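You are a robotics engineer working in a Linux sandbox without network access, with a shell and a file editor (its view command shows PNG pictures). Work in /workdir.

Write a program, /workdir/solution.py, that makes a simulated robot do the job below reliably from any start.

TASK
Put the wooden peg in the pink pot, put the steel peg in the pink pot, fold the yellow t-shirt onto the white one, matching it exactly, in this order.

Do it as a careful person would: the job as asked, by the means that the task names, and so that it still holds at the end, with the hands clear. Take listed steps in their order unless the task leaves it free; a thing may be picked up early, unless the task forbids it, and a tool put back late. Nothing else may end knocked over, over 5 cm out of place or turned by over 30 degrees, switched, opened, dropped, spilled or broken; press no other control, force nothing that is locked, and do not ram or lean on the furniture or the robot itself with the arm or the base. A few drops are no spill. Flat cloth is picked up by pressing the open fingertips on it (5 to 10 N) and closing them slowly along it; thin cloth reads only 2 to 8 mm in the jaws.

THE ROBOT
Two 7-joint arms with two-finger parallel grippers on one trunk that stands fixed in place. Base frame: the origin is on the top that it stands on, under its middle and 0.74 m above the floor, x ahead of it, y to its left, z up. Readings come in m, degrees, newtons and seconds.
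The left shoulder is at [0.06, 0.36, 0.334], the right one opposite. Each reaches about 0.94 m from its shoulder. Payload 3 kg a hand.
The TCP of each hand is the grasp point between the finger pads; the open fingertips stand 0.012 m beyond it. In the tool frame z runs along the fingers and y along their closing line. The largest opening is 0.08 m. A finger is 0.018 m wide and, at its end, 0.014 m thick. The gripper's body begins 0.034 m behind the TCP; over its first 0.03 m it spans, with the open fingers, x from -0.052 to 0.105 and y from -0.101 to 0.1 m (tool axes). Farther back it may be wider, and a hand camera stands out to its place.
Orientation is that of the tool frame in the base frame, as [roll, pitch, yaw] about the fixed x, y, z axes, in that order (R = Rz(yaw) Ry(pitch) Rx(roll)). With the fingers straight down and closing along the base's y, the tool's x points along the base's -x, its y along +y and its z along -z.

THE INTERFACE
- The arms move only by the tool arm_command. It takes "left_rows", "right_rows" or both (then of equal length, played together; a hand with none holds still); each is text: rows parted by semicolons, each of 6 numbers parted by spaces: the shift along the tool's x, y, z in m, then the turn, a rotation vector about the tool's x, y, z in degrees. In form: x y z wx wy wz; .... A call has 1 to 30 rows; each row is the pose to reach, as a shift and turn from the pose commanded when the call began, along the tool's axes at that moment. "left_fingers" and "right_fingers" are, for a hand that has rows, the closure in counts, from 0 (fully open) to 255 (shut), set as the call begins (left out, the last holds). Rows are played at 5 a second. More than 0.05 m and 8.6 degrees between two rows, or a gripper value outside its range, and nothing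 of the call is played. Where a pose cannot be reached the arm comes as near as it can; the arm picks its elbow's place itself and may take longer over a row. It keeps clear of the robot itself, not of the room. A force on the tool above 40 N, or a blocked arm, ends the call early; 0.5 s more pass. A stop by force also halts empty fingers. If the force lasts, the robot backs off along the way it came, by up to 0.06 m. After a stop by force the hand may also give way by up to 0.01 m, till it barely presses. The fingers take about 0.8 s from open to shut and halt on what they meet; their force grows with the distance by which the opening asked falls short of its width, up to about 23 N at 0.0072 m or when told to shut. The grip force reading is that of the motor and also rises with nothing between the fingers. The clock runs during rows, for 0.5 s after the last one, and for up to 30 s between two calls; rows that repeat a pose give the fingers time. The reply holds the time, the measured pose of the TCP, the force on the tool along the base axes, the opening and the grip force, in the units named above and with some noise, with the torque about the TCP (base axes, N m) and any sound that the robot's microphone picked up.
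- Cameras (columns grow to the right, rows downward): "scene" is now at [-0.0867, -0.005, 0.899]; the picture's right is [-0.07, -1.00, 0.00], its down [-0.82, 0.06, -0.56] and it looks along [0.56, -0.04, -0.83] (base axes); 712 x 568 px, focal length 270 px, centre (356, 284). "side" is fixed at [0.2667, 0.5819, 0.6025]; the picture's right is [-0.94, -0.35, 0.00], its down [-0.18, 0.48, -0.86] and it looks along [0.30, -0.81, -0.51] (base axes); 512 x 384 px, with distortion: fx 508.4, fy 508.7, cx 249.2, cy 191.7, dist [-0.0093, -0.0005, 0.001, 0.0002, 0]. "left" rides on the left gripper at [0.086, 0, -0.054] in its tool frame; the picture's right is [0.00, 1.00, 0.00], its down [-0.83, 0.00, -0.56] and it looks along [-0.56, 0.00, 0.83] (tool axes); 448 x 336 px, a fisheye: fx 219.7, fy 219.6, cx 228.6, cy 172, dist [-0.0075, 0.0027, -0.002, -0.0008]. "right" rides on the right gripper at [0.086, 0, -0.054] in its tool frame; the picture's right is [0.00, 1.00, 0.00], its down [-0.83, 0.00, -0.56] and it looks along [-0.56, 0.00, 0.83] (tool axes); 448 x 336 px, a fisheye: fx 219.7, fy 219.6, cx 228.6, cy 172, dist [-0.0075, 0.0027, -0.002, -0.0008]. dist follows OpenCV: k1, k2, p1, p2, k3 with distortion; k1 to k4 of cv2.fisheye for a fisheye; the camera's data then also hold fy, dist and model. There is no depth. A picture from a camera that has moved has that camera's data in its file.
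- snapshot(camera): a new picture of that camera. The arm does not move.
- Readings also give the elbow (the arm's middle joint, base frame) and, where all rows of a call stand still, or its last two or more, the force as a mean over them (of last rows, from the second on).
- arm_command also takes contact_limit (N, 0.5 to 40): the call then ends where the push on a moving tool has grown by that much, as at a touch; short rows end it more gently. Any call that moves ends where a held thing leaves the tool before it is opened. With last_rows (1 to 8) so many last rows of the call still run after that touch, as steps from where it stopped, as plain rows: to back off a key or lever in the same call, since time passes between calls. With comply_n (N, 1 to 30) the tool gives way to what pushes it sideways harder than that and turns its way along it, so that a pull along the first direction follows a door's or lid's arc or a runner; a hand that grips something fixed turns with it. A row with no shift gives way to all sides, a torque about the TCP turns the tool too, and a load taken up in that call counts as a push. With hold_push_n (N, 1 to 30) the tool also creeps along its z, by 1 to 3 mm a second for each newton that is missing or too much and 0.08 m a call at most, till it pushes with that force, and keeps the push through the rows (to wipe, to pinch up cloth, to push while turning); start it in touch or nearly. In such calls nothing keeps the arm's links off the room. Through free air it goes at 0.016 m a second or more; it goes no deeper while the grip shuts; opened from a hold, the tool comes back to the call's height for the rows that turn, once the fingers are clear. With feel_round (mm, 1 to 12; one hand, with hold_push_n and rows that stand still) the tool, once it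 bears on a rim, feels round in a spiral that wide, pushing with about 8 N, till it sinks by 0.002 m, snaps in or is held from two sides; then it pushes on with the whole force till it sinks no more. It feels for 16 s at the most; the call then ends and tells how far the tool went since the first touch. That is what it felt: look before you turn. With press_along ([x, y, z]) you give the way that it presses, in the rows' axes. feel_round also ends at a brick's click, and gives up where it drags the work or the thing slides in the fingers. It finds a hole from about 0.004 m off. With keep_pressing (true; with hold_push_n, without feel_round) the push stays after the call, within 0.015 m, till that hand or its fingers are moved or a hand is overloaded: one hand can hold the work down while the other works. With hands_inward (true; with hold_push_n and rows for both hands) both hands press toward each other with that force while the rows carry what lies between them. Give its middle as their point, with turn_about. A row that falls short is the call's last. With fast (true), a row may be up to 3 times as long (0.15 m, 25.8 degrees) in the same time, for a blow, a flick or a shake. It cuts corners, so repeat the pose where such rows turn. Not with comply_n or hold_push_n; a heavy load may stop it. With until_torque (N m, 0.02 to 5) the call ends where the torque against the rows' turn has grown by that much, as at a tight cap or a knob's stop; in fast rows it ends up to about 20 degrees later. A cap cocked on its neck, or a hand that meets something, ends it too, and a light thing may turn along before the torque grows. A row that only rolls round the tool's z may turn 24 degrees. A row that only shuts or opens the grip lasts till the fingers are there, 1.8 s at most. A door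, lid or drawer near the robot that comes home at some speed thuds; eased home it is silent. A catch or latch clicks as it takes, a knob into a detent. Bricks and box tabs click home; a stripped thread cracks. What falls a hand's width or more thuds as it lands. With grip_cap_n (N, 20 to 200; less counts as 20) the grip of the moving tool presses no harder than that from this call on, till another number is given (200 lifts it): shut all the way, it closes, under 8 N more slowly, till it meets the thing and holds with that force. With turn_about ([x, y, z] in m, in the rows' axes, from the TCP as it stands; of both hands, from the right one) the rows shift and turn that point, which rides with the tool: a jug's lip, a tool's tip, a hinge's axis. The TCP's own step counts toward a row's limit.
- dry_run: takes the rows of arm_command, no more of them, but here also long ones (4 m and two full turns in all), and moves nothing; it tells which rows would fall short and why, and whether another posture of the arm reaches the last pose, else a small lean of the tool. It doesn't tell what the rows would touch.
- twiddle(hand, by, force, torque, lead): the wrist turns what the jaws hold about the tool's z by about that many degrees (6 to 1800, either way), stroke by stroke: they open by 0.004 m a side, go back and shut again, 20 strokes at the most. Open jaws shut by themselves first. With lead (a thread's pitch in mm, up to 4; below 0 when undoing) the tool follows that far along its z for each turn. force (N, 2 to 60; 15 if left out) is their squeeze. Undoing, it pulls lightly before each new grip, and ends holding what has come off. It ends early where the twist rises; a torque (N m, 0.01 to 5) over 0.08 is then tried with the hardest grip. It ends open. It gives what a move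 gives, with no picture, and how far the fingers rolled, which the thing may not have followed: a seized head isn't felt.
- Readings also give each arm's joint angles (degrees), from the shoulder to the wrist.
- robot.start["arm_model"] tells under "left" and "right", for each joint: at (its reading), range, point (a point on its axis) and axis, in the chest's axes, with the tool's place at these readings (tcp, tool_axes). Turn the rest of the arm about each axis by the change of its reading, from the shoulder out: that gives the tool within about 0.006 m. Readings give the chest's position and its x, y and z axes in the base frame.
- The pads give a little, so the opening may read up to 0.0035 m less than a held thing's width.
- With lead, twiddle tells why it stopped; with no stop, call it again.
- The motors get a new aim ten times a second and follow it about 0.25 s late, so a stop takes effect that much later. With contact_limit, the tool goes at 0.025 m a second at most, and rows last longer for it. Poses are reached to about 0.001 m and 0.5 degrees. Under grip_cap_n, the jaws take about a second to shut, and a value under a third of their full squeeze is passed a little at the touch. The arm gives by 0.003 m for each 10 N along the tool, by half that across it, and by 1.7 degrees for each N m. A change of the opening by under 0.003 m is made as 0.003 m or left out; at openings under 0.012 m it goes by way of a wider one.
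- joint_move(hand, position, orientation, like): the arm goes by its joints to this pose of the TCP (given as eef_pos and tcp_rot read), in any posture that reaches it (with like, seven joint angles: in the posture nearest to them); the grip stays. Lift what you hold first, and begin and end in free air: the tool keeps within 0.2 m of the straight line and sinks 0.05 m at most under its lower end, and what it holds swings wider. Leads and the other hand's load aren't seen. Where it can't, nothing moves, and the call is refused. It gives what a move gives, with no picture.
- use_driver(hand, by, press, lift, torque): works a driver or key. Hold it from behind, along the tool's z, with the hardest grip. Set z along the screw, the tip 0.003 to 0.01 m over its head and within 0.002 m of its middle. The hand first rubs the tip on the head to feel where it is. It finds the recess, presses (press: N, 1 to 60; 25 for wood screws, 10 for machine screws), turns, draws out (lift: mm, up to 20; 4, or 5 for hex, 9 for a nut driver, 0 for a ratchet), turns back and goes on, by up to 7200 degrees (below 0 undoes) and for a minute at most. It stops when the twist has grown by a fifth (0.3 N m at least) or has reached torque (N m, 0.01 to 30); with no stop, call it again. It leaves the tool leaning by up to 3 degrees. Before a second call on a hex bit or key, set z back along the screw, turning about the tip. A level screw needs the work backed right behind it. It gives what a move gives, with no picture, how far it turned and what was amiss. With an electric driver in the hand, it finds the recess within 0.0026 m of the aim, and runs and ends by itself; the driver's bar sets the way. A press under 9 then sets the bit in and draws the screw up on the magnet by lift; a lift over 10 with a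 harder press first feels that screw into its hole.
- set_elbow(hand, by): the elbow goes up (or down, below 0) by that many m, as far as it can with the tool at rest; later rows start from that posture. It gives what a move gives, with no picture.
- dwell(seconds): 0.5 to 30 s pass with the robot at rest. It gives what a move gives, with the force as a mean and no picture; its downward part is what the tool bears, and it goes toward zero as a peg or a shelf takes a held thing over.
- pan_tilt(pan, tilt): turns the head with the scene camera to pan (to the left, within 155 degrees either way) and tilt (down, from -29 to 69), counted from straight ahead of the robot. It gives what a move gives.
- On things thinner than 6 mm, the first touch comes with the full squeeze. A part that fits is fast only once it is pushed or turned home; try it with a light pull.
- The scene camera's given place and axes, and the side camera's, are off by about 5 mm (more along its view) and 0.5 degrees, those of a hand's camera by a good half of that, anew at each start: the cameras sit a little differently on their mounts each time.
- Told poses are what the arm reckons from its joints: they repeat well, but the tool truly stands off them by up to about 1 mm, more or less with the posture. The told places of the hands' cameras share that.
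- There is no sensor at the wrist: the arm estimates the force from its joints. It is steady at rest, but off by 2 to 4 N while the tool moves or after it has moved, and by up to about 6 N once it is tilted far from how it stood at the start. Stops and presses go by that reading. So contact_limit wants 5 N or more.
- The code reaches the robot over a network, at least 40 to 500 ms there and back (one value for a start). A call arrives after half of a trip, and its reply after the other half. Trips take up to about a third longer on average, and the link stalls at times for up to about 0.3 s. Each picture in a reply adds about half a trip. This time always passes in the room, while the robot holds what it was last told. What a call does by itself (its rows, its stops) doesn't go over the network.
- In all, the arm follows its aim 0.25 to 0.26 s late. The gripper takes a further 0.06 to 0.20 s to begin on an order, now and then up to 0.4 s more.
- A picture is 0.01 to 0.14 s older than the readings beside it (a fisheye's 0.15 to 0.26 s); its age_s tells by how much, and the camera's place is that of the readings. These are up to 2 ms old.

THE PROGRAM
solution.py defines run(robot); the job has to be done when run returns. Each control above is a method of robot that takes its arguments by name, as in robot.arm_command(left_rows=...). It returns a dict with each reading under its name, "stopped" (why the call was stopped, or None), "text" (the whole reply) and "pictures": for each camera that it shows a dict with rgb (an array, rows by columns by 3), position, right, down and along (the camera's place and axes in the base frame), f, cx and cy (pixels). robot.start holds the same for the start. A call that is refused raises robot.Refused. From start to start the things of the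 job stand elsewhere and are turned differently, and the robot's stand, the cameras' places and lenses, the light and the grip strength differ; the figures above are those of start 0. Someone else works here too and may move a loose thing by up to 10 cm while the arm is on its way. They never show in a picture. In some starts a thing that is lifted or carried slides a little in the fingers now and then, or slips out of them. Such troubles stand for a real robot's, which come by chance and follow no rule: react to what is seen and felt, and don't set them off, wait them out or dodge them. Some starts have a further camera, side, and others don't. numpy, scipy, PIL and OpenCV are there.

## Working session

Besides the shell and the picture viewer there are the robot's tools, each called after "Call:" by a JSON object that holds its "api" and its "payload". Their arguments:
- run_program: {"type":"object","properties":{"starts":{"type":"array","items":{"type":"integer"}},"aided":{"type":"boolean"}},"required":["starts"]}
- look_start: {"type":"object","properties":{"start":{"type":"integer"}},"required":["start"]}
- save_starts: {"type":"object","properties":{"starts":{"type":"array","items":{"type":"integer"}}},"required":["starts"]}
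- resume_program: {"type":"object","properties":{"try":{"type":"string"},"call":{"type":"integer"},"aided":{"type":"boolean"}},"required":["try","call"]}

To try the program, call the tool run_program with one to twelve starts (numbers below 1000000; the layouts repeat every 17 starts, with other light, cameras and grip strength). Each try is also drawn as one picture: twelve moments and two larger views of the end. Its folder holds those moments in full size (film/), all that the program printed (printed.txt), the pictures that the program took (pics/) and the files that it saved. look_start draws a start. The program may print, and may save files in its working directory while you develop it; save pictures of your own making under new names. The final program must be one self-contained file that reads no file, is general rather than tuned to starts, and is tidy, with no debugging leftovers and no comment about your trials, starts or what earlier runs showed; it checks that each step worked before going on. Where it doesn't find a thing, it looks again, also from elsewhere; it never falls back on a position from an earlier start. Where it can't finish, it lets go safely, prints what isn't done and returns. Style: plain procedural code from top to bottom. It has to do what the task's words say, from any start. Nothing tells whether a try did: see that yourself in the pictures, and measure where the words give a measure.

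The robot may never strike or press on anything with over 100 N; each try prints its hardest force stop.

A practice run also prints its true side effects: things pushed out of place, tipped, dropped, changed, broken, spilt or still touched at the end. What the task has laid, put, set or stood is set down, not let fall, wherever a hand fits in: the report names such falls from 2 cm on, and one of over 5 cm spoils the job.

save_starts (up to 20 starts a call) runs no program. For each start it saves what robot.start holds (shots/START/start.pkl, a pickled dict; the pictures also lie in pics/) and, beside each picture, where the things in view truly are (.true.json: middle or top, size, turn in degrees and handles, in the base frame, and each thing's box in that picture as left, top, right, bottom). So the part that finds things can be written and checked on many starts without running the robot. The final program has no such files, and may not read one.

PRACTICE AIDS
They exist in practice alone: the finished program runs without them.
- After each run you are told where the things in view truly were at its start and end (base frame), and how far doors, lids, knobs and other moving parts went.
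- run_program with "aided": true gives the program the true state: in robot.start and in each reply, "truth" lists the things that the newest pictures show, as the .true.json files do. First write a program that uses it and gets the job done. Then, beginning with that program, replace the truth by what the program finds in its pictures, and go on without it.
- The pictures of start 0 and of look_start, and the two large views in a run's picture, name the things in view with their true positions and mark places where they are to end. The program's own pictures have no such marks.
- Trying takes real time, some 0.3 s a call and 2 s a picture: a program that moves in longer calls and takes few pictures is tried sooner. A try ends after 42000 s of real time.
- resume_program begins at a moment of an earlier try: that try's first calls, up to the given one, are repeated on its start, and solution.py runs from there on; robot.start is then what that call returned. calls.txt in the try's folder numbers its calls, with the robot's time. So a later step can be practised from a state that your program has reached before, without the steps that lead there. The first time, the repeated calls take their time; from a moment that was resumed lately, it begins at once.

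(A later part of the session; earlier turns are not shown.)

```bash
cd /workdir; ls runs | tail -20; grep -E "WAY|->|resync" runs/019_start{15,32,49,66,83,100}/log.txt | cut -c1-260
```

```text
016_start5
016_start6
017_start1
017_start12
017_start13
017_start2
017_start5
017_start9
018_start144
018_start149
018_start151
018_start153
018_start154
018_start156
019_start100
019_start15
019_start32
019_start49
019_start66
019_start83
runs/019_start15/log.txt:WAY [0.210 -0.019] 44 [0.068 1 0.345 0 0]
runs/019_start15/log.txt:   -> True [124 -29 -128 151 -67 25 12] [31 58 25 78 -27 50 -71]
runs/019_start15/log.txt:WAY [0.210 -0.019] 44 [0.071 1 0.345 0 0]
runs/019_start15/log.txt:   -> True [6 14 2.300 158 -5 8 -33] [30 58 26 78 -29 50 -70]
runs/019_start15/log.txt:WAY [0.229 -0.044] 55 [0.068 1 0.345 0 0]
runs/019_start15/log.txt:   resync left [-0.177 -0.252 0.083 -0.000 1.514 1.518] None [left hand out of reach, approached as far as the arm can: row 4 (row 4: the arm would meet the other arm; short by 0.031 m and 3.0 degrees)]
runs/019_start15/log.txt:   resync right [-0.162 -0.231 0.101 0.000 1.186 -2.318] None [left hand out of reach, approached as far as the arm can: row 4 (row 4: the arm would meet the other arm; short by 0.031 m and 3.0 degrees)]
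runs/019_start15/log.txt:   -> False [66 -8 -2.800 166 -1.000 23 29] [-19 11 68 147 -13 29 -85]
runs/019_start15/log.txt:   resync left [0.0010 0.000 -0.079 0.000 1.596 -0.858] None [left hand out of reach, approached as far as the arm can: row 7 (row 7: the arm would meet the other arm; short by 0.012 m and 0.0 degrees)]
runs/019_start15/log.txt:   resync right [-0.0010 -0.000 -0.067 0.000 0.204 -0.242] None [left hand out of reach, approached as far as the arm can: row 7 (row 7: the arm would meet the other arm; short by 0.012 m and 0.0 degrees)]
runs/019_start15/log.txt:WAY [0.229 -0.044] 55 [0.071 1 0.345 0 0]
runs/019_start15/log.txt:   resync left [-0.176 -0.251 0.083 -0.100 1.972 1.750] None [left hand out of reach, approached as far as the arm can: row 4 (row 4: the arm would meet the other arm; short by 0.031 m and 3.0 degrees)]
runs/019_start15/log.txt:   resync right [-0.162 -0.231 0.101 0.200 0.828 -3] None [left hand out of reach, approached as far as the arm can: row 4 (row 4: the arm would meet the other arm; short by 0.031 m and 3.0 degrees)]
runs/019_start15/log.txt:   -> False [66 -9 -3.000 166 -0.700 23 28] [-36 37 81 143 -52 42 -59]
runs/019_start32/log.txt:WAY [0.210 -0.019] 44 [0.071 2 0.345 0 0]
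runs/019_start32/log.txt:   resync left [-0.249 -0.239 0.038 -0.100 -4 1.600] None [left hand out of reach, approached as far as the arm can: row 2 (row 2: the arm would meet the other arm; short by 0.013 m and 1.0 degrees)]
runs/019_start32/log.txt:   resync right [-0.244 -0.236 0.050 0.200 9 -3] None [left hand out of reach, approached as far as the arm can: row 2 (row 2: the arm would meet the other arm; short by 0.013 m and 1.0 degrees)]
runs/019_start32/log.txt:   -> False [66 0.900 1.700 166 0.300 18 21] [-2.900 8 55 160 11 11 -93]
runs/019_start32/log.txt:   resync left [-0.000 0.000 -0.079 0.000 1.844 -0.412] None [left hand out of reach, approached as far as the arm can: row 7 (row 7: the arm would meet the other arm; short by 0.012 m and 0.0 degrees)]
runs/019_start32/log.txt:   resync right [0.0010 0.000 -0.066 -0.100 2.067 -1.056] None [left hand out of reach, approached as far as the arm can: row 7 (row 7: the arm would meet the other arm; short by 0.012 m and 0.0 degrees)]
runs/019_start32/log.txt:WAY [0.210 -0.019] 44 [0.071 0 0.345 0 0]
runs/019_start32/log.txt:   -> True [-76 52 69 150 -85 48 18] [47 54 4 79 -4 47 -83]
runs/019_start32/log.txt:WAY [0.229 -0.044] 55 [0.071 2 0.345 0 0]
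runs/019_start32/log.txt:   -> True [41 12 -24 163 30 11 -48] [16 78 60 68 -59 69 -72]
runs/019_start32/log.txt:WAY [0.229 -0.044] 55 [0.071 0 0.345 0 0]
runs/019_start32/log.txt:   resync left [-0.177 -0.252 0.083 0.100 1.772 1.950] None [left hand out of reach, approached as far as the arm can: row 4 (row 4: the arm would meet the other arm; short by 0.031 m and 3.0 degrees)]
runs/019_start32/log.txt:   resync right [-0.161 -0.231 0.101 -0.100 -0.200 0.200] None [left hand out of reach, approached as far as the arm can: row 4 (row 4: the arm would meet the other arm; short by 0.031 m and 3.0 degrees)]
runs/019_start32/log.txt:   -> False [66 -8 -3 166 -0.900 24 29] [-11 9 61 146 -15 31 -82]
runs/019_start32/log.txt:   resync left [0.000 0.000 -0.090 -0.100 2.357 -1.191] None [left hand out of reach, approached as far as the arm can: row 7 (row 7: the arm would meet the other arm; short by 0.024 m and 1.0 degrees)]
runs/019_start32/log.txt:   resync right [-0.000 0.000 -0.067 0.100 -2.462 0.978] None [left hand out of reach, approached as far as the arm can: row 7 (row 7: the arm would meet the other arm; short by 0.024 m and 1.0 degrees)]
runs/019_start49/log.txt:WAY [0.210 -0.019] 44 [0.071 1 0.345 1 0]
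runs/019_start49/log.txt:   -> True [-74 48 67 150 -83 44 18] [46 54 4 80 -5 46 -82]
runs/019_start49/log.txt:WAY [0.210 -0.019] 44 [0.071 1 0.345 0.500 0]
runs/019_start49/log.txt:   -> True [-75 50 68 150 -84 46 19] [44 54 6 79 -7 47 -81]
runs/019_start49/log.txt:WAY [0.229 -0.044] 55 [0.071 1 0.345 1 0]
runs/019_start49/log.txt:   resync left [-0.175 -0.243 0.089 -0.200 0.293 0.137] None [left hand out of reach, approached as far as the arm can: row 4 (row 4: the arm would meet the other arm; short by 0.022 m and 0.0 degrees)]
runs/019_start49/log.txt:   resync right [-0.158 -0.233 0.101 0.100 -0.193 -0.037] None [left hand out of reach, approached as far as the arm can: row 4 (row 4: the arm would meet the other arm; short by 0.022 m and 0.0 degrees)]
runs/019_start49/log.txt:   -> False [66 -10 -4 166 -2.000 23 28] [5 6 43 146 -8 30 -90]
runs/019_start49/log.txt:   resync left [0.0010 -0.0010 -0.090 -0.000 1.992 -1.014] None [left hand out of reach, approached as far as the arm can: row 7 (row 7: the arm would meet the other arm; short by 0.024 m and 1.0 degrees)]
runs/019_start49/log.txt:   resync right [0.000 -0.000 -0.067 0.000 -1.487 0.628] None [left hand out of reach, approached as far as the arm can: row 7 (row 7: the arm would meet the other arm; short by 0.024 m and 1.0 degrees)]
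runs/019_start49/log.txt:WAY [0.229 -0.044] 55 [0.071 1 0.345 0.500 0]
runs/019_start49/log.txt:   resync left [-0.180 -0.250 0.083 -0.100 0.940 1.184] None [left hand out of reach, approached as far as the arm can: row 4 (row 4: the arm would meet the other arm; short by 0.032 m and 2.0 degrees)]
runs/019_start49/log.txt:   resync right [-0.160 -0.232 0.101 -0.100 0.360 -1.684] None [left hand out of reach, approached as far as the arm can: row 4 (row 4: the arm would meet the other arm; short by 0.032 m and 2.0 degrees)]
runs/019_start49/log.txt:   -> False [66 -8 -2.700 166 -1.000 23 29] [-12 8 60 146 -10 29 -88]
runs/019_start49/log.txt:   resync left [-0.000 0.000 -0.100 0.100 2.299 -1.002] None [left hand out of reach, approached as far as the arm can: row 7 (row 7: the arm would meet the other arm; short by 0.033 m and 1.0 degrees)]
runs/019_start49/log.txt:   resync right [-0.000 0.000 -0.067 0.000 -0.399 0.302] None [left hand out of reach, approached as far as the arm can: row 7 (row 7: the arm would meet the other arm; short by 0.033 m and 1.0 degrees)]
runs/019_start66/log.txt:WAY [0.210 -0.019] 44 [0.071 1 0.325 0 0]
runs/019_start66/log.txt:   -> True [-73 47 66 150 -82 42 18] [48 54 2.600 79 -2.800 47 -83]
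runs/019_start66/log.txt:WAY [0.210 -0.019] 44 [0.071 1 0.370 0 0]
runs/019_start66/log.txt:   resync left [-0.257 -0.247 0.011 -0.100 -7 3] None [left hand out of reach, approached as far as the arm can: row 2 (row 2: the arm would meet the other arm; short by 0.009 m and 3.0 degrees)]
runs/019_start66/log.txt:   resync right [-0.255 -0.246 0.019 0.100 9 -4] None [left hand out of reach, approached as far as the arm can: row 2 (row 2: the arm would meet the other arm; short by 0.009 m and 3.0 degrees)]
runs/019_start66/log.txt:   -> False [71 8 -1.200 162 0.500 18 23] [6 15 41 162 -10 2.400 -79]
runs/019_start66/log.txt:   resync left [0.0010 0.000 -0.057 0.000 -1.251 0.664] None [left hand out of reach, approached as far as the arm can: row 8 (row 8: the arm would meet the other arm; short by 0.024 m and 1.0 degrees)]
runs/019_start66/log.txt:   resync right [0.0010 -0.000 -0.034 -0.400 1.358 -0.546] None [left hand out of reach, approached as far as the arm can: row 8 (row 8: the arm would meet the other arm; short by 0.024 m and 1.0 degrees)]
runs/019_start66/log.txt:WAY [0.229 -0.044] 55 [0.071 1 0.325 0 0]
runs/019_start66/log.txt:   resync left [-0.152 -0.217 0.109 -0.100 -1.300 0.400] None [left hand out of reach, approached as far as the arm can: row 5 (row 5: the arm would meet the other arm; short by 0.022 m and 1.0 degrees)]
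runs/019_start66/log.txt:   resync right [-0.140 -0.199 0.117 0.000 2.500 -0.900] None [left hand out of reach, approached as far as the arm can: row 5 (row 5: the arm would meet the other arm; short by 0.022 m and 1.0 degrees)]
runs/019_start66/log.txt:   -> False [64 -18 -9 169 -5 30 25] [-0.200 11 50 139 -10 34 -87]
runs/019_start66/log.txt:   resync left [0.000 0.0010 -0.079 -0.000 5 -1.788] None [left hand out of reach, approached as far as the arm can: row 7 (row 7: the arm would meet the other arm; short by 0.012 m and 1.0 degrees)]
runs/019_start66/log.txt:   resync right [0.0010 -0.000 -0.067 0.100 -3 1.102] None [left hand out of reach, approached as far as the arm can: row 7 (row 7: the arm would meet the other arm; short by 0.012 m and 1.0 degrees)]
runs/019_start66/log.txt:WAY [0.229 -0.044] 55 [0.071 1 0.370 0 0]
runs/019_start66/log.txt:   resync left [-0.201 -0.287 0.028 0.000 7 5] None [left hand out of reach, approached as far as the arm can: row 2 (row 2: the arm would meet the other arm; short by 0.025 m and 2.0 degrees)]
runs/019_start66/log.txt:   resync right [-0.194 -0.279 0.051 0.100 -6 -7] None [left hand out of reach, approached as far as the arm can: row 2 (row 2: the arm would meet the other arm; short by 0.025 m and 2.0 degrees)]
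runs/019_start66/log.txt:   -> False [70 7 -0.100 161 0.900 14 34] [-36 34 74 152 -63 33 -52]
runs/019_start83/log.txt:WAY [0.210 -0.019] 44 [0.071 1 0.345 0 6]
runs/019_start83/log.txt:   resync left [-0.256 -0.248 0.007 0.000 -1.800 0.900] None [left hand out of reach, approached as far as the arm can: row 2 (row 2: the arm would meet the other arm; short by 0.012 m and 1.0 degrees)]
runs/019_start83/log.txt:   resync right [-0.255 -0.246 0.019 0.000 3 -1.400] None [left hand out of reach, approached as far as the arm can: row 2 (row 2: the arm would meet the other arm; short by 0.012 m and 1.0 degrees)]
runs/019_start83/log.txt:   -> False [68 9 0.500 165 -1.600 8 25] [7 14 41 161 -4 7 -83]
runs/019_start83/log.txt:   resync left [-0.000 0.000 -0.046 0.100 1.258 -0.208] None [left hand out of reach, approached as far as the arm can: row 8 (row 8: the arm would meet the other arm; short by 0.012 m and 0.0 degrees)]
runs/019_start83/log.txt:   resync right [-0.000 -0.0010 -0.034 0.000 1.342 0.308] None [left hand out of reach, approached as far as the arm can: row 8 (row 8: the arm would meet the other arm; short by 0.012 m and 0.0 degrees)]
runs/019_start83/log.txt:WAY [0.210 -0.019] 44 [0.071 1 0.345 0 -6]
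runs/019_start83/log.txt:   resync left [-0.190 -0.183 0.108 -0.200 -10 1.200] None [left hand out of reach, approached as far as the arm can: row 5 (row 5: the arm would meet the other arm; short by 0.022 m and 1.0 degrees)]
runs/019_start83/log.txt:   resync right [-0.175 -0.169 0.117 0.200 11 -0.500] None [left hand out of reach, approached as far as the arm can: row 5 (row 5: the arm would meet the other arm; short by 0.022 m and 1.0 degrees)]
runs/019_start83/log.txt:   -> False [62 -16 -10 166 -4 40 10] [-10 12 60 141 -10 33 -76]
runs/019_start83/log.txt:   resync left [-0.0010 0.0010 -0.080 -0.000 0.832 0.561] None [left hand out of reach, approached as far as the arm can: row 7 (row 7: the arm would meet the other arm; short by 0.012 m and 0.0 degrees)]
runs/019_start83/log.txt:   resync right [-0.000 -0.000 -0.067 -0.200 -4 0.113] None [left hand out of reach, approached as far as the arm can: row 7 (row 7: the arm would meet the other arm; short by 0.012 m and 0.0 degrees)]
runs/019_start83/log.txt:   resync left [-0.010 0.007 0.088 0.000 -1.200 1.000] None [left hand out of reach, approached as far as the arm can: row 3 (row 3: the arm would meet the other arm; short by 0.02 m and 1.0 degrees)]
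runs/019_start83/log.txt:   resync right [-0.000 -0.000 0.072 0.000 6 0.000] None [left hand out of reach, approached as far as the arm can: row 3 (row 3: the arm would meet the other arm; short by 0.02 m and 1.0 degrees)]
runs/019_start83/log.txt:WAY [0.229 -0.044] 55 [0.071 1 0.345 0 6]
runs/019_start83/log.txt:   resync left [-0.045 -0.063 0.106 -0.300 -7 -0.950] None [right hand out of reach, approached as far as the arm can: row 10 (row 10: joint 1 at its end (1 is at the shoulder); short by 0.042 m and 2.0 degrees)]
runs/019_start83/log.txt:   resync right [-0.067 -0.096 0.121 0.000 9 -0.250] None [right hand out of reach, approached as far as the arm can: row 10 (row 10: joint 1 at its end (1 is at the shoulder); short by 0.042 m and 2.0 degrees)]
runs/019_start83/log.txt:   -> False [46 -17 -27 166 -12 41 -4] [164 -83 -93 104 -68 77 -60]
runs/019_start83/log.txt:   resync left [-0.005 -0.007 -0.105 0.100 -1.280 0.372] None [right hand out of reach, approached as far as the arm can: row 5 (row 5: joint 1 at its end (1 is at the shoulder); short by 0.011 m and 0.0 degrees)]
runs/019_start83/log.txt:   resync right [-0.011 -0.017 -0.110 0.000 9 -1.526] None [right hand out of reach, approached as far as the arm can: row 5 (row 5: joint 1 at its end (1 is at the shoulder); short by 0.011 m and 0.0 degrees)]
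runs/019_start83/log.txt:WAY [0.229 -0.044] 55 [0.071 1 0.345 0 -6]
runs/019_start83/log.txt:   -> False [26 11 -13 164 17 9 -38] [15 80 67 71 -74 75 -64]
runs/019_start83/log.txt:   resync right [-0.0010 -0.0010 0.012 0.100 0.215 0.120] None [left joints allow a turn about the tool's z of: [220.0, -160.0]]
runs/019_start100/log.txt:WAY [0.210 -0.019] 44 [0.076 1 0.345 0 0]
runs/019_start100/log.txt:   resync left [-0.233 -0.225 0.067 -0.200 -7 2.100] None [left hand out of reach, approached as far as the arm can: row 3 (row 3: the arm would meet the other arm; short by 0.014 m and 1.0 degrees)]
runs/019_start100/log.txt:   resync right [-0.226 -0.219 0.078 0.100 8 -2.600] None [left hand out of reach, approached as far as the arm can: row 3 (row 3: the arm would meet the other arm; short by 0.014 m and 1.0 degrees)]
runs/019_start100/log.txt:   -> False [66 -7 -2.000 166 0.000 28 18] [-14 5 65 156 10 19 -93]
runs/019_start100/log.txt:   resync left [0.000 0.000 -0.090 0.000 1.834 -0.280] None [left hand out of reach, approached as far as the arm can: row 7 (row 7: the arm would meet the other arm; short by 0.024 m and 0.0 degrees)]
runs/019_start100/log.txt:   resync right [-0.000 0.0010 -0.067 -0.100 -0.722 0.228] None [left hand out of reach, approached as far as the arm can: row 7 (row 7: the arm would meet the other arm; short by 0.024 m and 0.0 degrees)]
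runs/019_start100/log.txt:WAY [0.210 -0.019] 44 [0.071 1 0.300 0 0]
runs/019_start100/log.txt:   -> True [-73 46 66 150 -82 41 18] [47 54 3 79 -4 47 -83]
runs/019_start100/log.txt:WAY [0.229 -0.044] 55 [0.076 1 0.345 0 0]
runs/019_start100/log.txt:   -> True [10 10 -0.900 164 1.100 11 -27] [31 62 30 72 -28 56 -81]
runs/019_start100/log.txt:WAY [0.229 -0.044] 55 [0.071 1 0.300 0 0]
runs/019_start100/log.txt:   -> True [-57 22 50 159 -70 18 24] [49 56 5 76 -6 48 -89]
```

```bash
cd /workdir; cat dev/k2.py; cat dev/a_base.py
```

```text
def eased2(poses, share, near):
    leaned = {h: np.array(pose, float) for h, pose in poses.items()}
    for hand, pose in poses.items():
        wrist = distance(pose[:3] - WRIST * axes(pose)[:, 2], SHOULDER[hand])
        excess = wrist - np.clip(wrist, near, 0.76 - max(0, pose[2] - 0.15) ** 2)
        angle = np.degrees(np.arcsin(np.clip(excess / WRIST, -0.45, 0.6)))
        for h in poses:
            if h == hand or excess < 0 and distance(poses[h], pose) < 0.2:
                leaned[h][4:] += lean(poses[h][3], heading(pose[:2] - SHOULDER[hand]), angle * (1 if h == hand else share))
    return leaned


def run(robot):
    S.update(robot=robot, reply=robot.start, moving=[], away=None, table=np.ones(GRID.shape[:2], bool))
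    S["aim"] = {hand: measured(hand) for hand in HANDS}
    say("in pot?")
    for origin, angle in P("places", []):
        origin = np.array(origin)
        for grip, share, near, bow, splay in P("ways", []):
            def at(s, z, half=grip, t=0):
                poses = {h: np.array([*placed([s, SIDE[h] * half + t], origin, angle), z, yaw, 0, 0]) for h, yaw in outward_yaws(angle + 90).items()}
                poses["right"][4] += splay * (z > 0.03)
                return poses
            travel(eased(at(0.02, 0.19, 0.14)), 0.04)
            for h in HANDS:
                unwind(h, S["aim"][h])
            move([at(0.02, 0.1), at(0.02, 0.028)])
            legs = []
            for part in np.linspace(0, 1, 14)[1:]:
                s, z = 0.02 + 0.36 * (1 - np.cos(np.pi * part)) / 2, 0.028 + 0.015 * part + 0.135 * np.sin(np.pi * part)
                room = max(0, 0.345 - distance(at(s, z)["left"], SHOULDER["left"]))
                legs.append(eased2(at(s, z, t=-bow * room), share, near))
            say("WAY", origin, angle, [grip, share, near, bow, splay])
            move(legs, speed=0.245)
            say("   ->", arrived(legs[-1]), S["reply"]["left_joint angles"], S["reply"]["right_joint angles"])
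            let_go(HANDS, unit(angle) * 0.02)
            travel({"right": parked("right")})
            travel({"left": parked("left")})
"""Puts two pegs in a pot, then folds a t-shirt and lays it on a pile of folded ones.

A hand's pose is [x, y, z, yaw, pitch, roll] in the base frame: fingers down, closing along yaw + 90,
the fingertips leaning toward yaw by pitch and to its left by roll. Lengths are in m, angles in degrees.
"""
import cv2
import numpy as np
from scipy import ndimage
from scipy.spatial.transform import Rotation

HANDS = ("left", "right")
SIDE = {"left": 1, "right": -1}
SHOULDER = {"left": np.array([0.06, 0.36]), "right": np.array([0.06, -0.36])}
MAST = np.zeros(2)
CAMERA = np.array([0.086, 0, -0.054])
WRIST = 0.21
TIP = 0.012

POT_RADIUS, POT_TOP = 0.055, 0.051
PEG_SIZE = np.array([0.072, 0.017, 0.016])
PILE_SIZE, PILE_TOP = np.array([0.229, 0.189]), 0.042
PILE_OUTLINE = [(0.108, 0), (0.103, 0.07), (0.09, 0.083), (0, 0.088), (-0.083, 0.09), (-0.094, 0.06), (-0.104, 0.042), (-0.097, 0)]
SHIRT_LENGTH, SHIRT_WIDTH, SLEEVE_SPAN = 0.425, 0.312, 0.452
SHIRT_OUTLINE = [(0, 0.159), (0.255, 0.161), (0.26, 0.195), (0.32, 0.196), (0.378, 0.167), (0.43, 0.05), (0.417, 0)]
FLAW_LIMITS = np.array([0.0008, 0.0006, 0.0045])
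HEM_GRIP = 0.142
PACKET_GRIP = 0.071

CELL = 0.002
GRID = np.stack(np.meshgrid(np.arange(-0.2, 1.0, CELL), np.arange(-0.9, 1.0, CELL), indexing="ij"), -1)

S = {}


# ---------------------------------------------------------------- geometry

def other(hand):
    return HANDS[1 - HANDS.index(hand)]


def unit(angle):
    return np.array([np.cos(np.radians(angle)), np.sin(np.radians(angle))])


def heading(vector):
    return np.degrees(np.arctan2(vector[1], vector[0]))


def wrap(angle, period=360.0):
    return (angle + period / 2) % period - period / 2


def distance(a, b):
    return np.linalg.norm(np.asarray(a)[..., :2] - np.asarray(b)[..., :2], axis=-1)


def local(points, origin, angle):
    """Points as (along, to the left of) a heading."""
    return (points - origin) @ np.array([unit(angle), unit(angle + 90)]).T


def placed(points, origin, angle):
    return origin + np.asarray(points, float) @ np.array([unit(angle), unit(angle + 90)])


def mirrored(points):
    return [(s, side * t) for s, t in points for side in (1, -1)]


def span(points, axis, at, half=0.006):
    """Least and greatest of one coordinate, among the points whose other one is nearest to a value."""
    off = np.abs(points[:, 1 - axis] - at)
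    values = points[off < off.min() + half, axis]
    return np.array([values.min(), values.max()])


def box_of(points, angle, search):
    """The tightest rectangle near a heading: middle, heading, [length, width]."""
    boxes = [(a, *np.percentile(local(points, 0, a), [1.5, 98.5], axis=0)) for a in angle + np.arange(-search, search + 1.0)]
    angle, low, high = min(boxes, key=lambda box: np.prod(box[2] - box[1]))
    return placed((low + high) / 2, 0, angle), angle, (high - low) / 0.97


def axes(pose):
    return Rotation.from_euler("ZYX", [pose[3], -pose[4], pose[5]], degrees=True).as_matrix() @ np.diag([-1.0, 1.0, -1.0])


def lean(yaw, toward, angle):
    """Pitch and roll that lean the fingertips toward a heading."""
    return angle * unit(toward - yaw)


def eased(poses):
    """The hands' poses, leaned so that no wrist is too near its shoulder or too far from it. Close hands give way together."""
    leaned = {h: np.array(pose, float) for h, pose in poses.items()}
    for hand, pose in poses.items():
        wrist = distance(pose[:3] - WRIST * axes(pose)[:, 2], SHOULDER[hand])
        excess = wrist - np.clip(wrist, 0.345, 0.76 - max(0, pose[2] - 0.15) ** 2)
        angle = np.degrees(np.arcsin(np.clip(excess / WRIST, -0.45, 0.6)))
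        for h in poses:
            if h == hand or excess < 0 and distance(poses[h], pose) < 0.2:
                leaned[h][4:] += lean(poses[h][3], heading(pose[:2] - SHOULDER[hand]), angle)
    return leaned


def wound(hand, yaw, place):
    """The yaw plus the whole turns that bring the last joint nearest to the middle of its range."""
    middle = heading(place[:2] - SHOULDER[hand]) - SIDE[hand] * 45
    return middle + wrap(yaw - middle)


def twist_cost(hand, yaw, place):
    """By how much the last joint would pass the safe part of its range."""
    return max(0, abs(yaw - heading(place[:2] - SHOULDER[hand]) + SIDE[hand] * 45) - 143)


def outward_yaws(across):
    return {"left": across - 180, "right": across}


def pair(middle, across, half, z, tilt=0):
    """Both hands side by side, cameras outward; across is the heading from the right hand to the left."""
    return eased({h: [*(middle + SIDE[h] * half * unit(across)), z, yaw, *lean(yaw, across - 90, tilt)] for h, yaw in outward_yaws(across).items()})


def camera_pose(hand, place, height, yaw):
    """The pose, at about that yaw, in which the hand's camera looks down on a place with the wrist clear of the robot."""
    def crowding(turn):
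        wrist = place + 0.135 * unit(yaw + turn)
        return max(0, 0.26 - distance(wrist, SHOULDER[other(hand)]), 0.22 - distance(wrist, MAST)) + 1e-4 * abs(turn)

    pose = np.array([*place, height, wound(hand, yaw + min(range(-180, 180, 15), key=crowding), place), -21, 0])
    pose[:3] -= axes(pose) @ CAMERA
    return eased({hand: pose})[hand]


# ---------------------------------------------------------------- moving

def measured(hand):
    reply = S["reply"]
    turn = Rotation.from_euler("xyz", reply[hand + "_tcp_rot"], degrees=True).as_matrix() @ np.diag([-1.0, 1.0, -1.0])
    yaw, pitch, roll = Rotation.from_matrix(turn).as_euler("ZYX", degrees=True)
    place = np.array(reply[hand + "_eef_pos"], float)
    near = heading(place[:2] - SHOULDER[hand]) + SIDE[hand] * reply[hand + "_joint angles"][6]
    return np.array([*place, near + wrap(yaw - near), -pitch, roll])


def jaws(hand):
    return S["reply"][hand + "_gripper_width"]


def note(reply):
    """Keeps the reply; a hand that stopped or fell short goes on from where it is."""
    S["reply"] = reply
    trace(reply)  # DEBUG
    for hand in HANDS:
        now = measured(hand)
        off = np.abs(now - S["aim"][hand])
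        slack = 3 if now[2] < 0.09 else 1
        if reply.get("stopped") and hand in S["moving"] or off[:3].max() > 0.004 * slack or off[3:].max() > 1.8 * slack:
            say("   resync", hand, (now - S["aim"][hand]).round(3), reply.get("stopped"), remarks(reply))
            S["aim"][hand] = now


def between(hand, a, b, part, swing):
    """The pose part of the way from a to b; with swing, on an arc about the shoulder."""
    pose = a + (b - a) * part
    if swing:
        first, last = heading(a[:2] - SHOULDER[hand]), heading(b[:2] - SHOULDER[hand])
        radius = distance(a, SHOULDER[hand]) * (1 - part) + distance(b, SHOULDER[hand]) * part
        pose[:2] = SHOULDER[hand] + unit(first + part * wrap(last - first)) * radius
    return pose


def rows_to(legs, speed=0.22, after=None, swing=False):
    """Rows of poses, five a second, through the legs; rows and legs are lists of {hand: pose}."""
    rows = list(after or [])
    for leg in legs:
        start = rows[-1] if rows else S["aim"]
        at = lambda part: {h: between(h, start[h], np.array(leg[h], float), part, swing) for h in leg}
        steps = 10 * np.diff([list(at(part).values()) for part in np.linspace(0, 1, 11)], axis=0)
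        seconds = max(0.2, np.linalg.norm(steps[..., :3], axis=-1).max() / speed, np.linalg.norm(steps[..., 3:], axis=-1).max() / 38)
        count = int(np.ceil(seconds * 5 - 1e-6))
        rows += [at(k / count) for k in range(1, count + 1)]
    return rows


def rows_in_place(hands, count, shift=None):
    """Rows that give the jaws time, with a small shift in the first two."""
    return [{h: S["aim"][h] + [*(shift[h] * min(1, k / 2) if shift else np.zeros(3)), 0, 0, 0] + [0, 0, 0.0003 * (1 - k % 2), 0, 0, 0] for h in hands}
            for k in range(1, count + 1)]


def play(rows, opening=None, **options):
    """Plays rows in as few calls as may be. False if the robot stopped them."""
    S["moving"] = list(rows[0])
    while rows:
        count = min(30, len(rows))
        while count > 1 and any(abs(row[h][3] - S["aim"][h][3]) > 165 for row in rows[:count] for h in row):
            count -= 1
        arguments = dict(options)
        for hand in rows[0]:
            origin, back = S["aim"][hand], axes(S["aim"][hand]).T
            steps = [(*back @ (row[hand] - origin)[:3], *Rotation.from_matrix(back @ axes(row[hand])).as_rotvec(degrees=True)) for row in rows[:count]]
            arguments[hand + "_rows"] = "; ".join("%.5f %.5f %.5f %.3f %.3f %.3f" % step for step in steps)
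            if opening is not None:
                arguments[hand + "_fingers"] = int(round(255 * (1 - opening / 0.08)))
        reply = S["robot"].arm_command(**arguments)
        end = rows[count - 1]
        S["aim"].update(end)
        note(reply)
        if reply["stopped"]:
            return False
        rows = rows[count:]
        if rows and any(S["aim"][h] is not end[h] for h in end):
            rows = rows_to(rows[:1]) + rows[1:]
    return True


def move(legs, opening=None, speed=0.22, **options):
    return play(rows_to(legs, speed), opening, **options)


def shifted(hands, shift, up):
    return {h: S["aim"][h] + [*shift, up, 0, 0, 0] for h in hands}


def arrived(goals):
    return all(np.linalg.norm(measured(h)[:3] - pose[:3]) < 0.01 for h, pose in goals.items())


def unwind(hand, pose):
    """Goes to a pose by the joints, into the plain posture that has the elbow over the line from shoulder to wrist."""
    wrist = (pose[:3] - WRIST * axes(pose)[:, 2])[:2] - SHOULDER[hand]
    upper, elbow, lower = (np.interp(np.linalg.norm(wrist), [0.33, 0.76], ends) for ends in ((-12, 50), (166, 75), (27, 60)))
    like = [-SIDE[hand] * heading(wrist), upper, 0, elbow, 0, lower, np.clip(SIDE[hand] * (pose[3] - heading(wrist)), -205, 115)]
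    turn = Rotation.from_matrix(axes(pose)).as_euler("xyz", degrees=True)
    try:
        reply = S["robot"].joint_move(hand=hand, position=pose[:3].tolist(), orientation=turn.tolist(), like=np.array(like).tolist())
    except S["robot"].Refused:
        say("   refused", hand, pose, __import__("sys").exc_info()[1])
        return
    say("   unwind", hand, S["reply"][hand + "_joint angles"], reply[hand + "_joint angles"])
    S["aim"][hand], S["moving"] = pose, [hand]
    note(reply)


def travel(goals, opening=None):
    """Through free air. Arms that are in each other's way go in turn; high up, an elbow that swung aside is set straight."""
    goals = {h: np.array(pose, float) for h, pose in goals.items()}
    play(rows_to([goals], swing=True), opening)
    for again in (False, True):
        for hand in sorted(goals, key=SIDE.get):
            there = arrived({hand: goals[hand]})
            if min(goals[hand][2], S["aim"][hand][2]) > 0.165 and (not there or not again and abs(S["reply"][hand + "_joint angles"][2]) > 32):
                unwind(hand, goals[hand])
            if not arrived({hand: goals[hand]}):
                play(rows_to([{hand: goals[hand]}], swing=True), opening)
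    return arrived(goals)


def parked(hand, work=None):
    """A pose ahead of the hand's shoulder, or farther out if the other hand works near that shoulder."""
    outward = 25 if work is not None and distance(work, SHOULDER[hand]) < 0.32 else -5
    return np.array([*SHOULDER[hand] + 0.42 * unit(SIDE[hand] * outward), 0.3, S["aim"][hand][3], 0, 0])


def snap(camera):
    return keep(camera, S["robot"].snapshot(camera=camera))["pictures"][camera]


def look(hand, place, height, yaw):
    """A picture from over a place, with the other arm out of the way."""
    if distance(S["aim"]["left"], S["aim"]["right"]) < 0.2:
        travel({other(hand): parked(other(hand), place)})
    travel({hand: camera_pose(hand, place, height, yaw), other(hand): parked(other(hand), place)}, 0.08)
    S["last look"] = snap(hand)
    return S["last look"]
```

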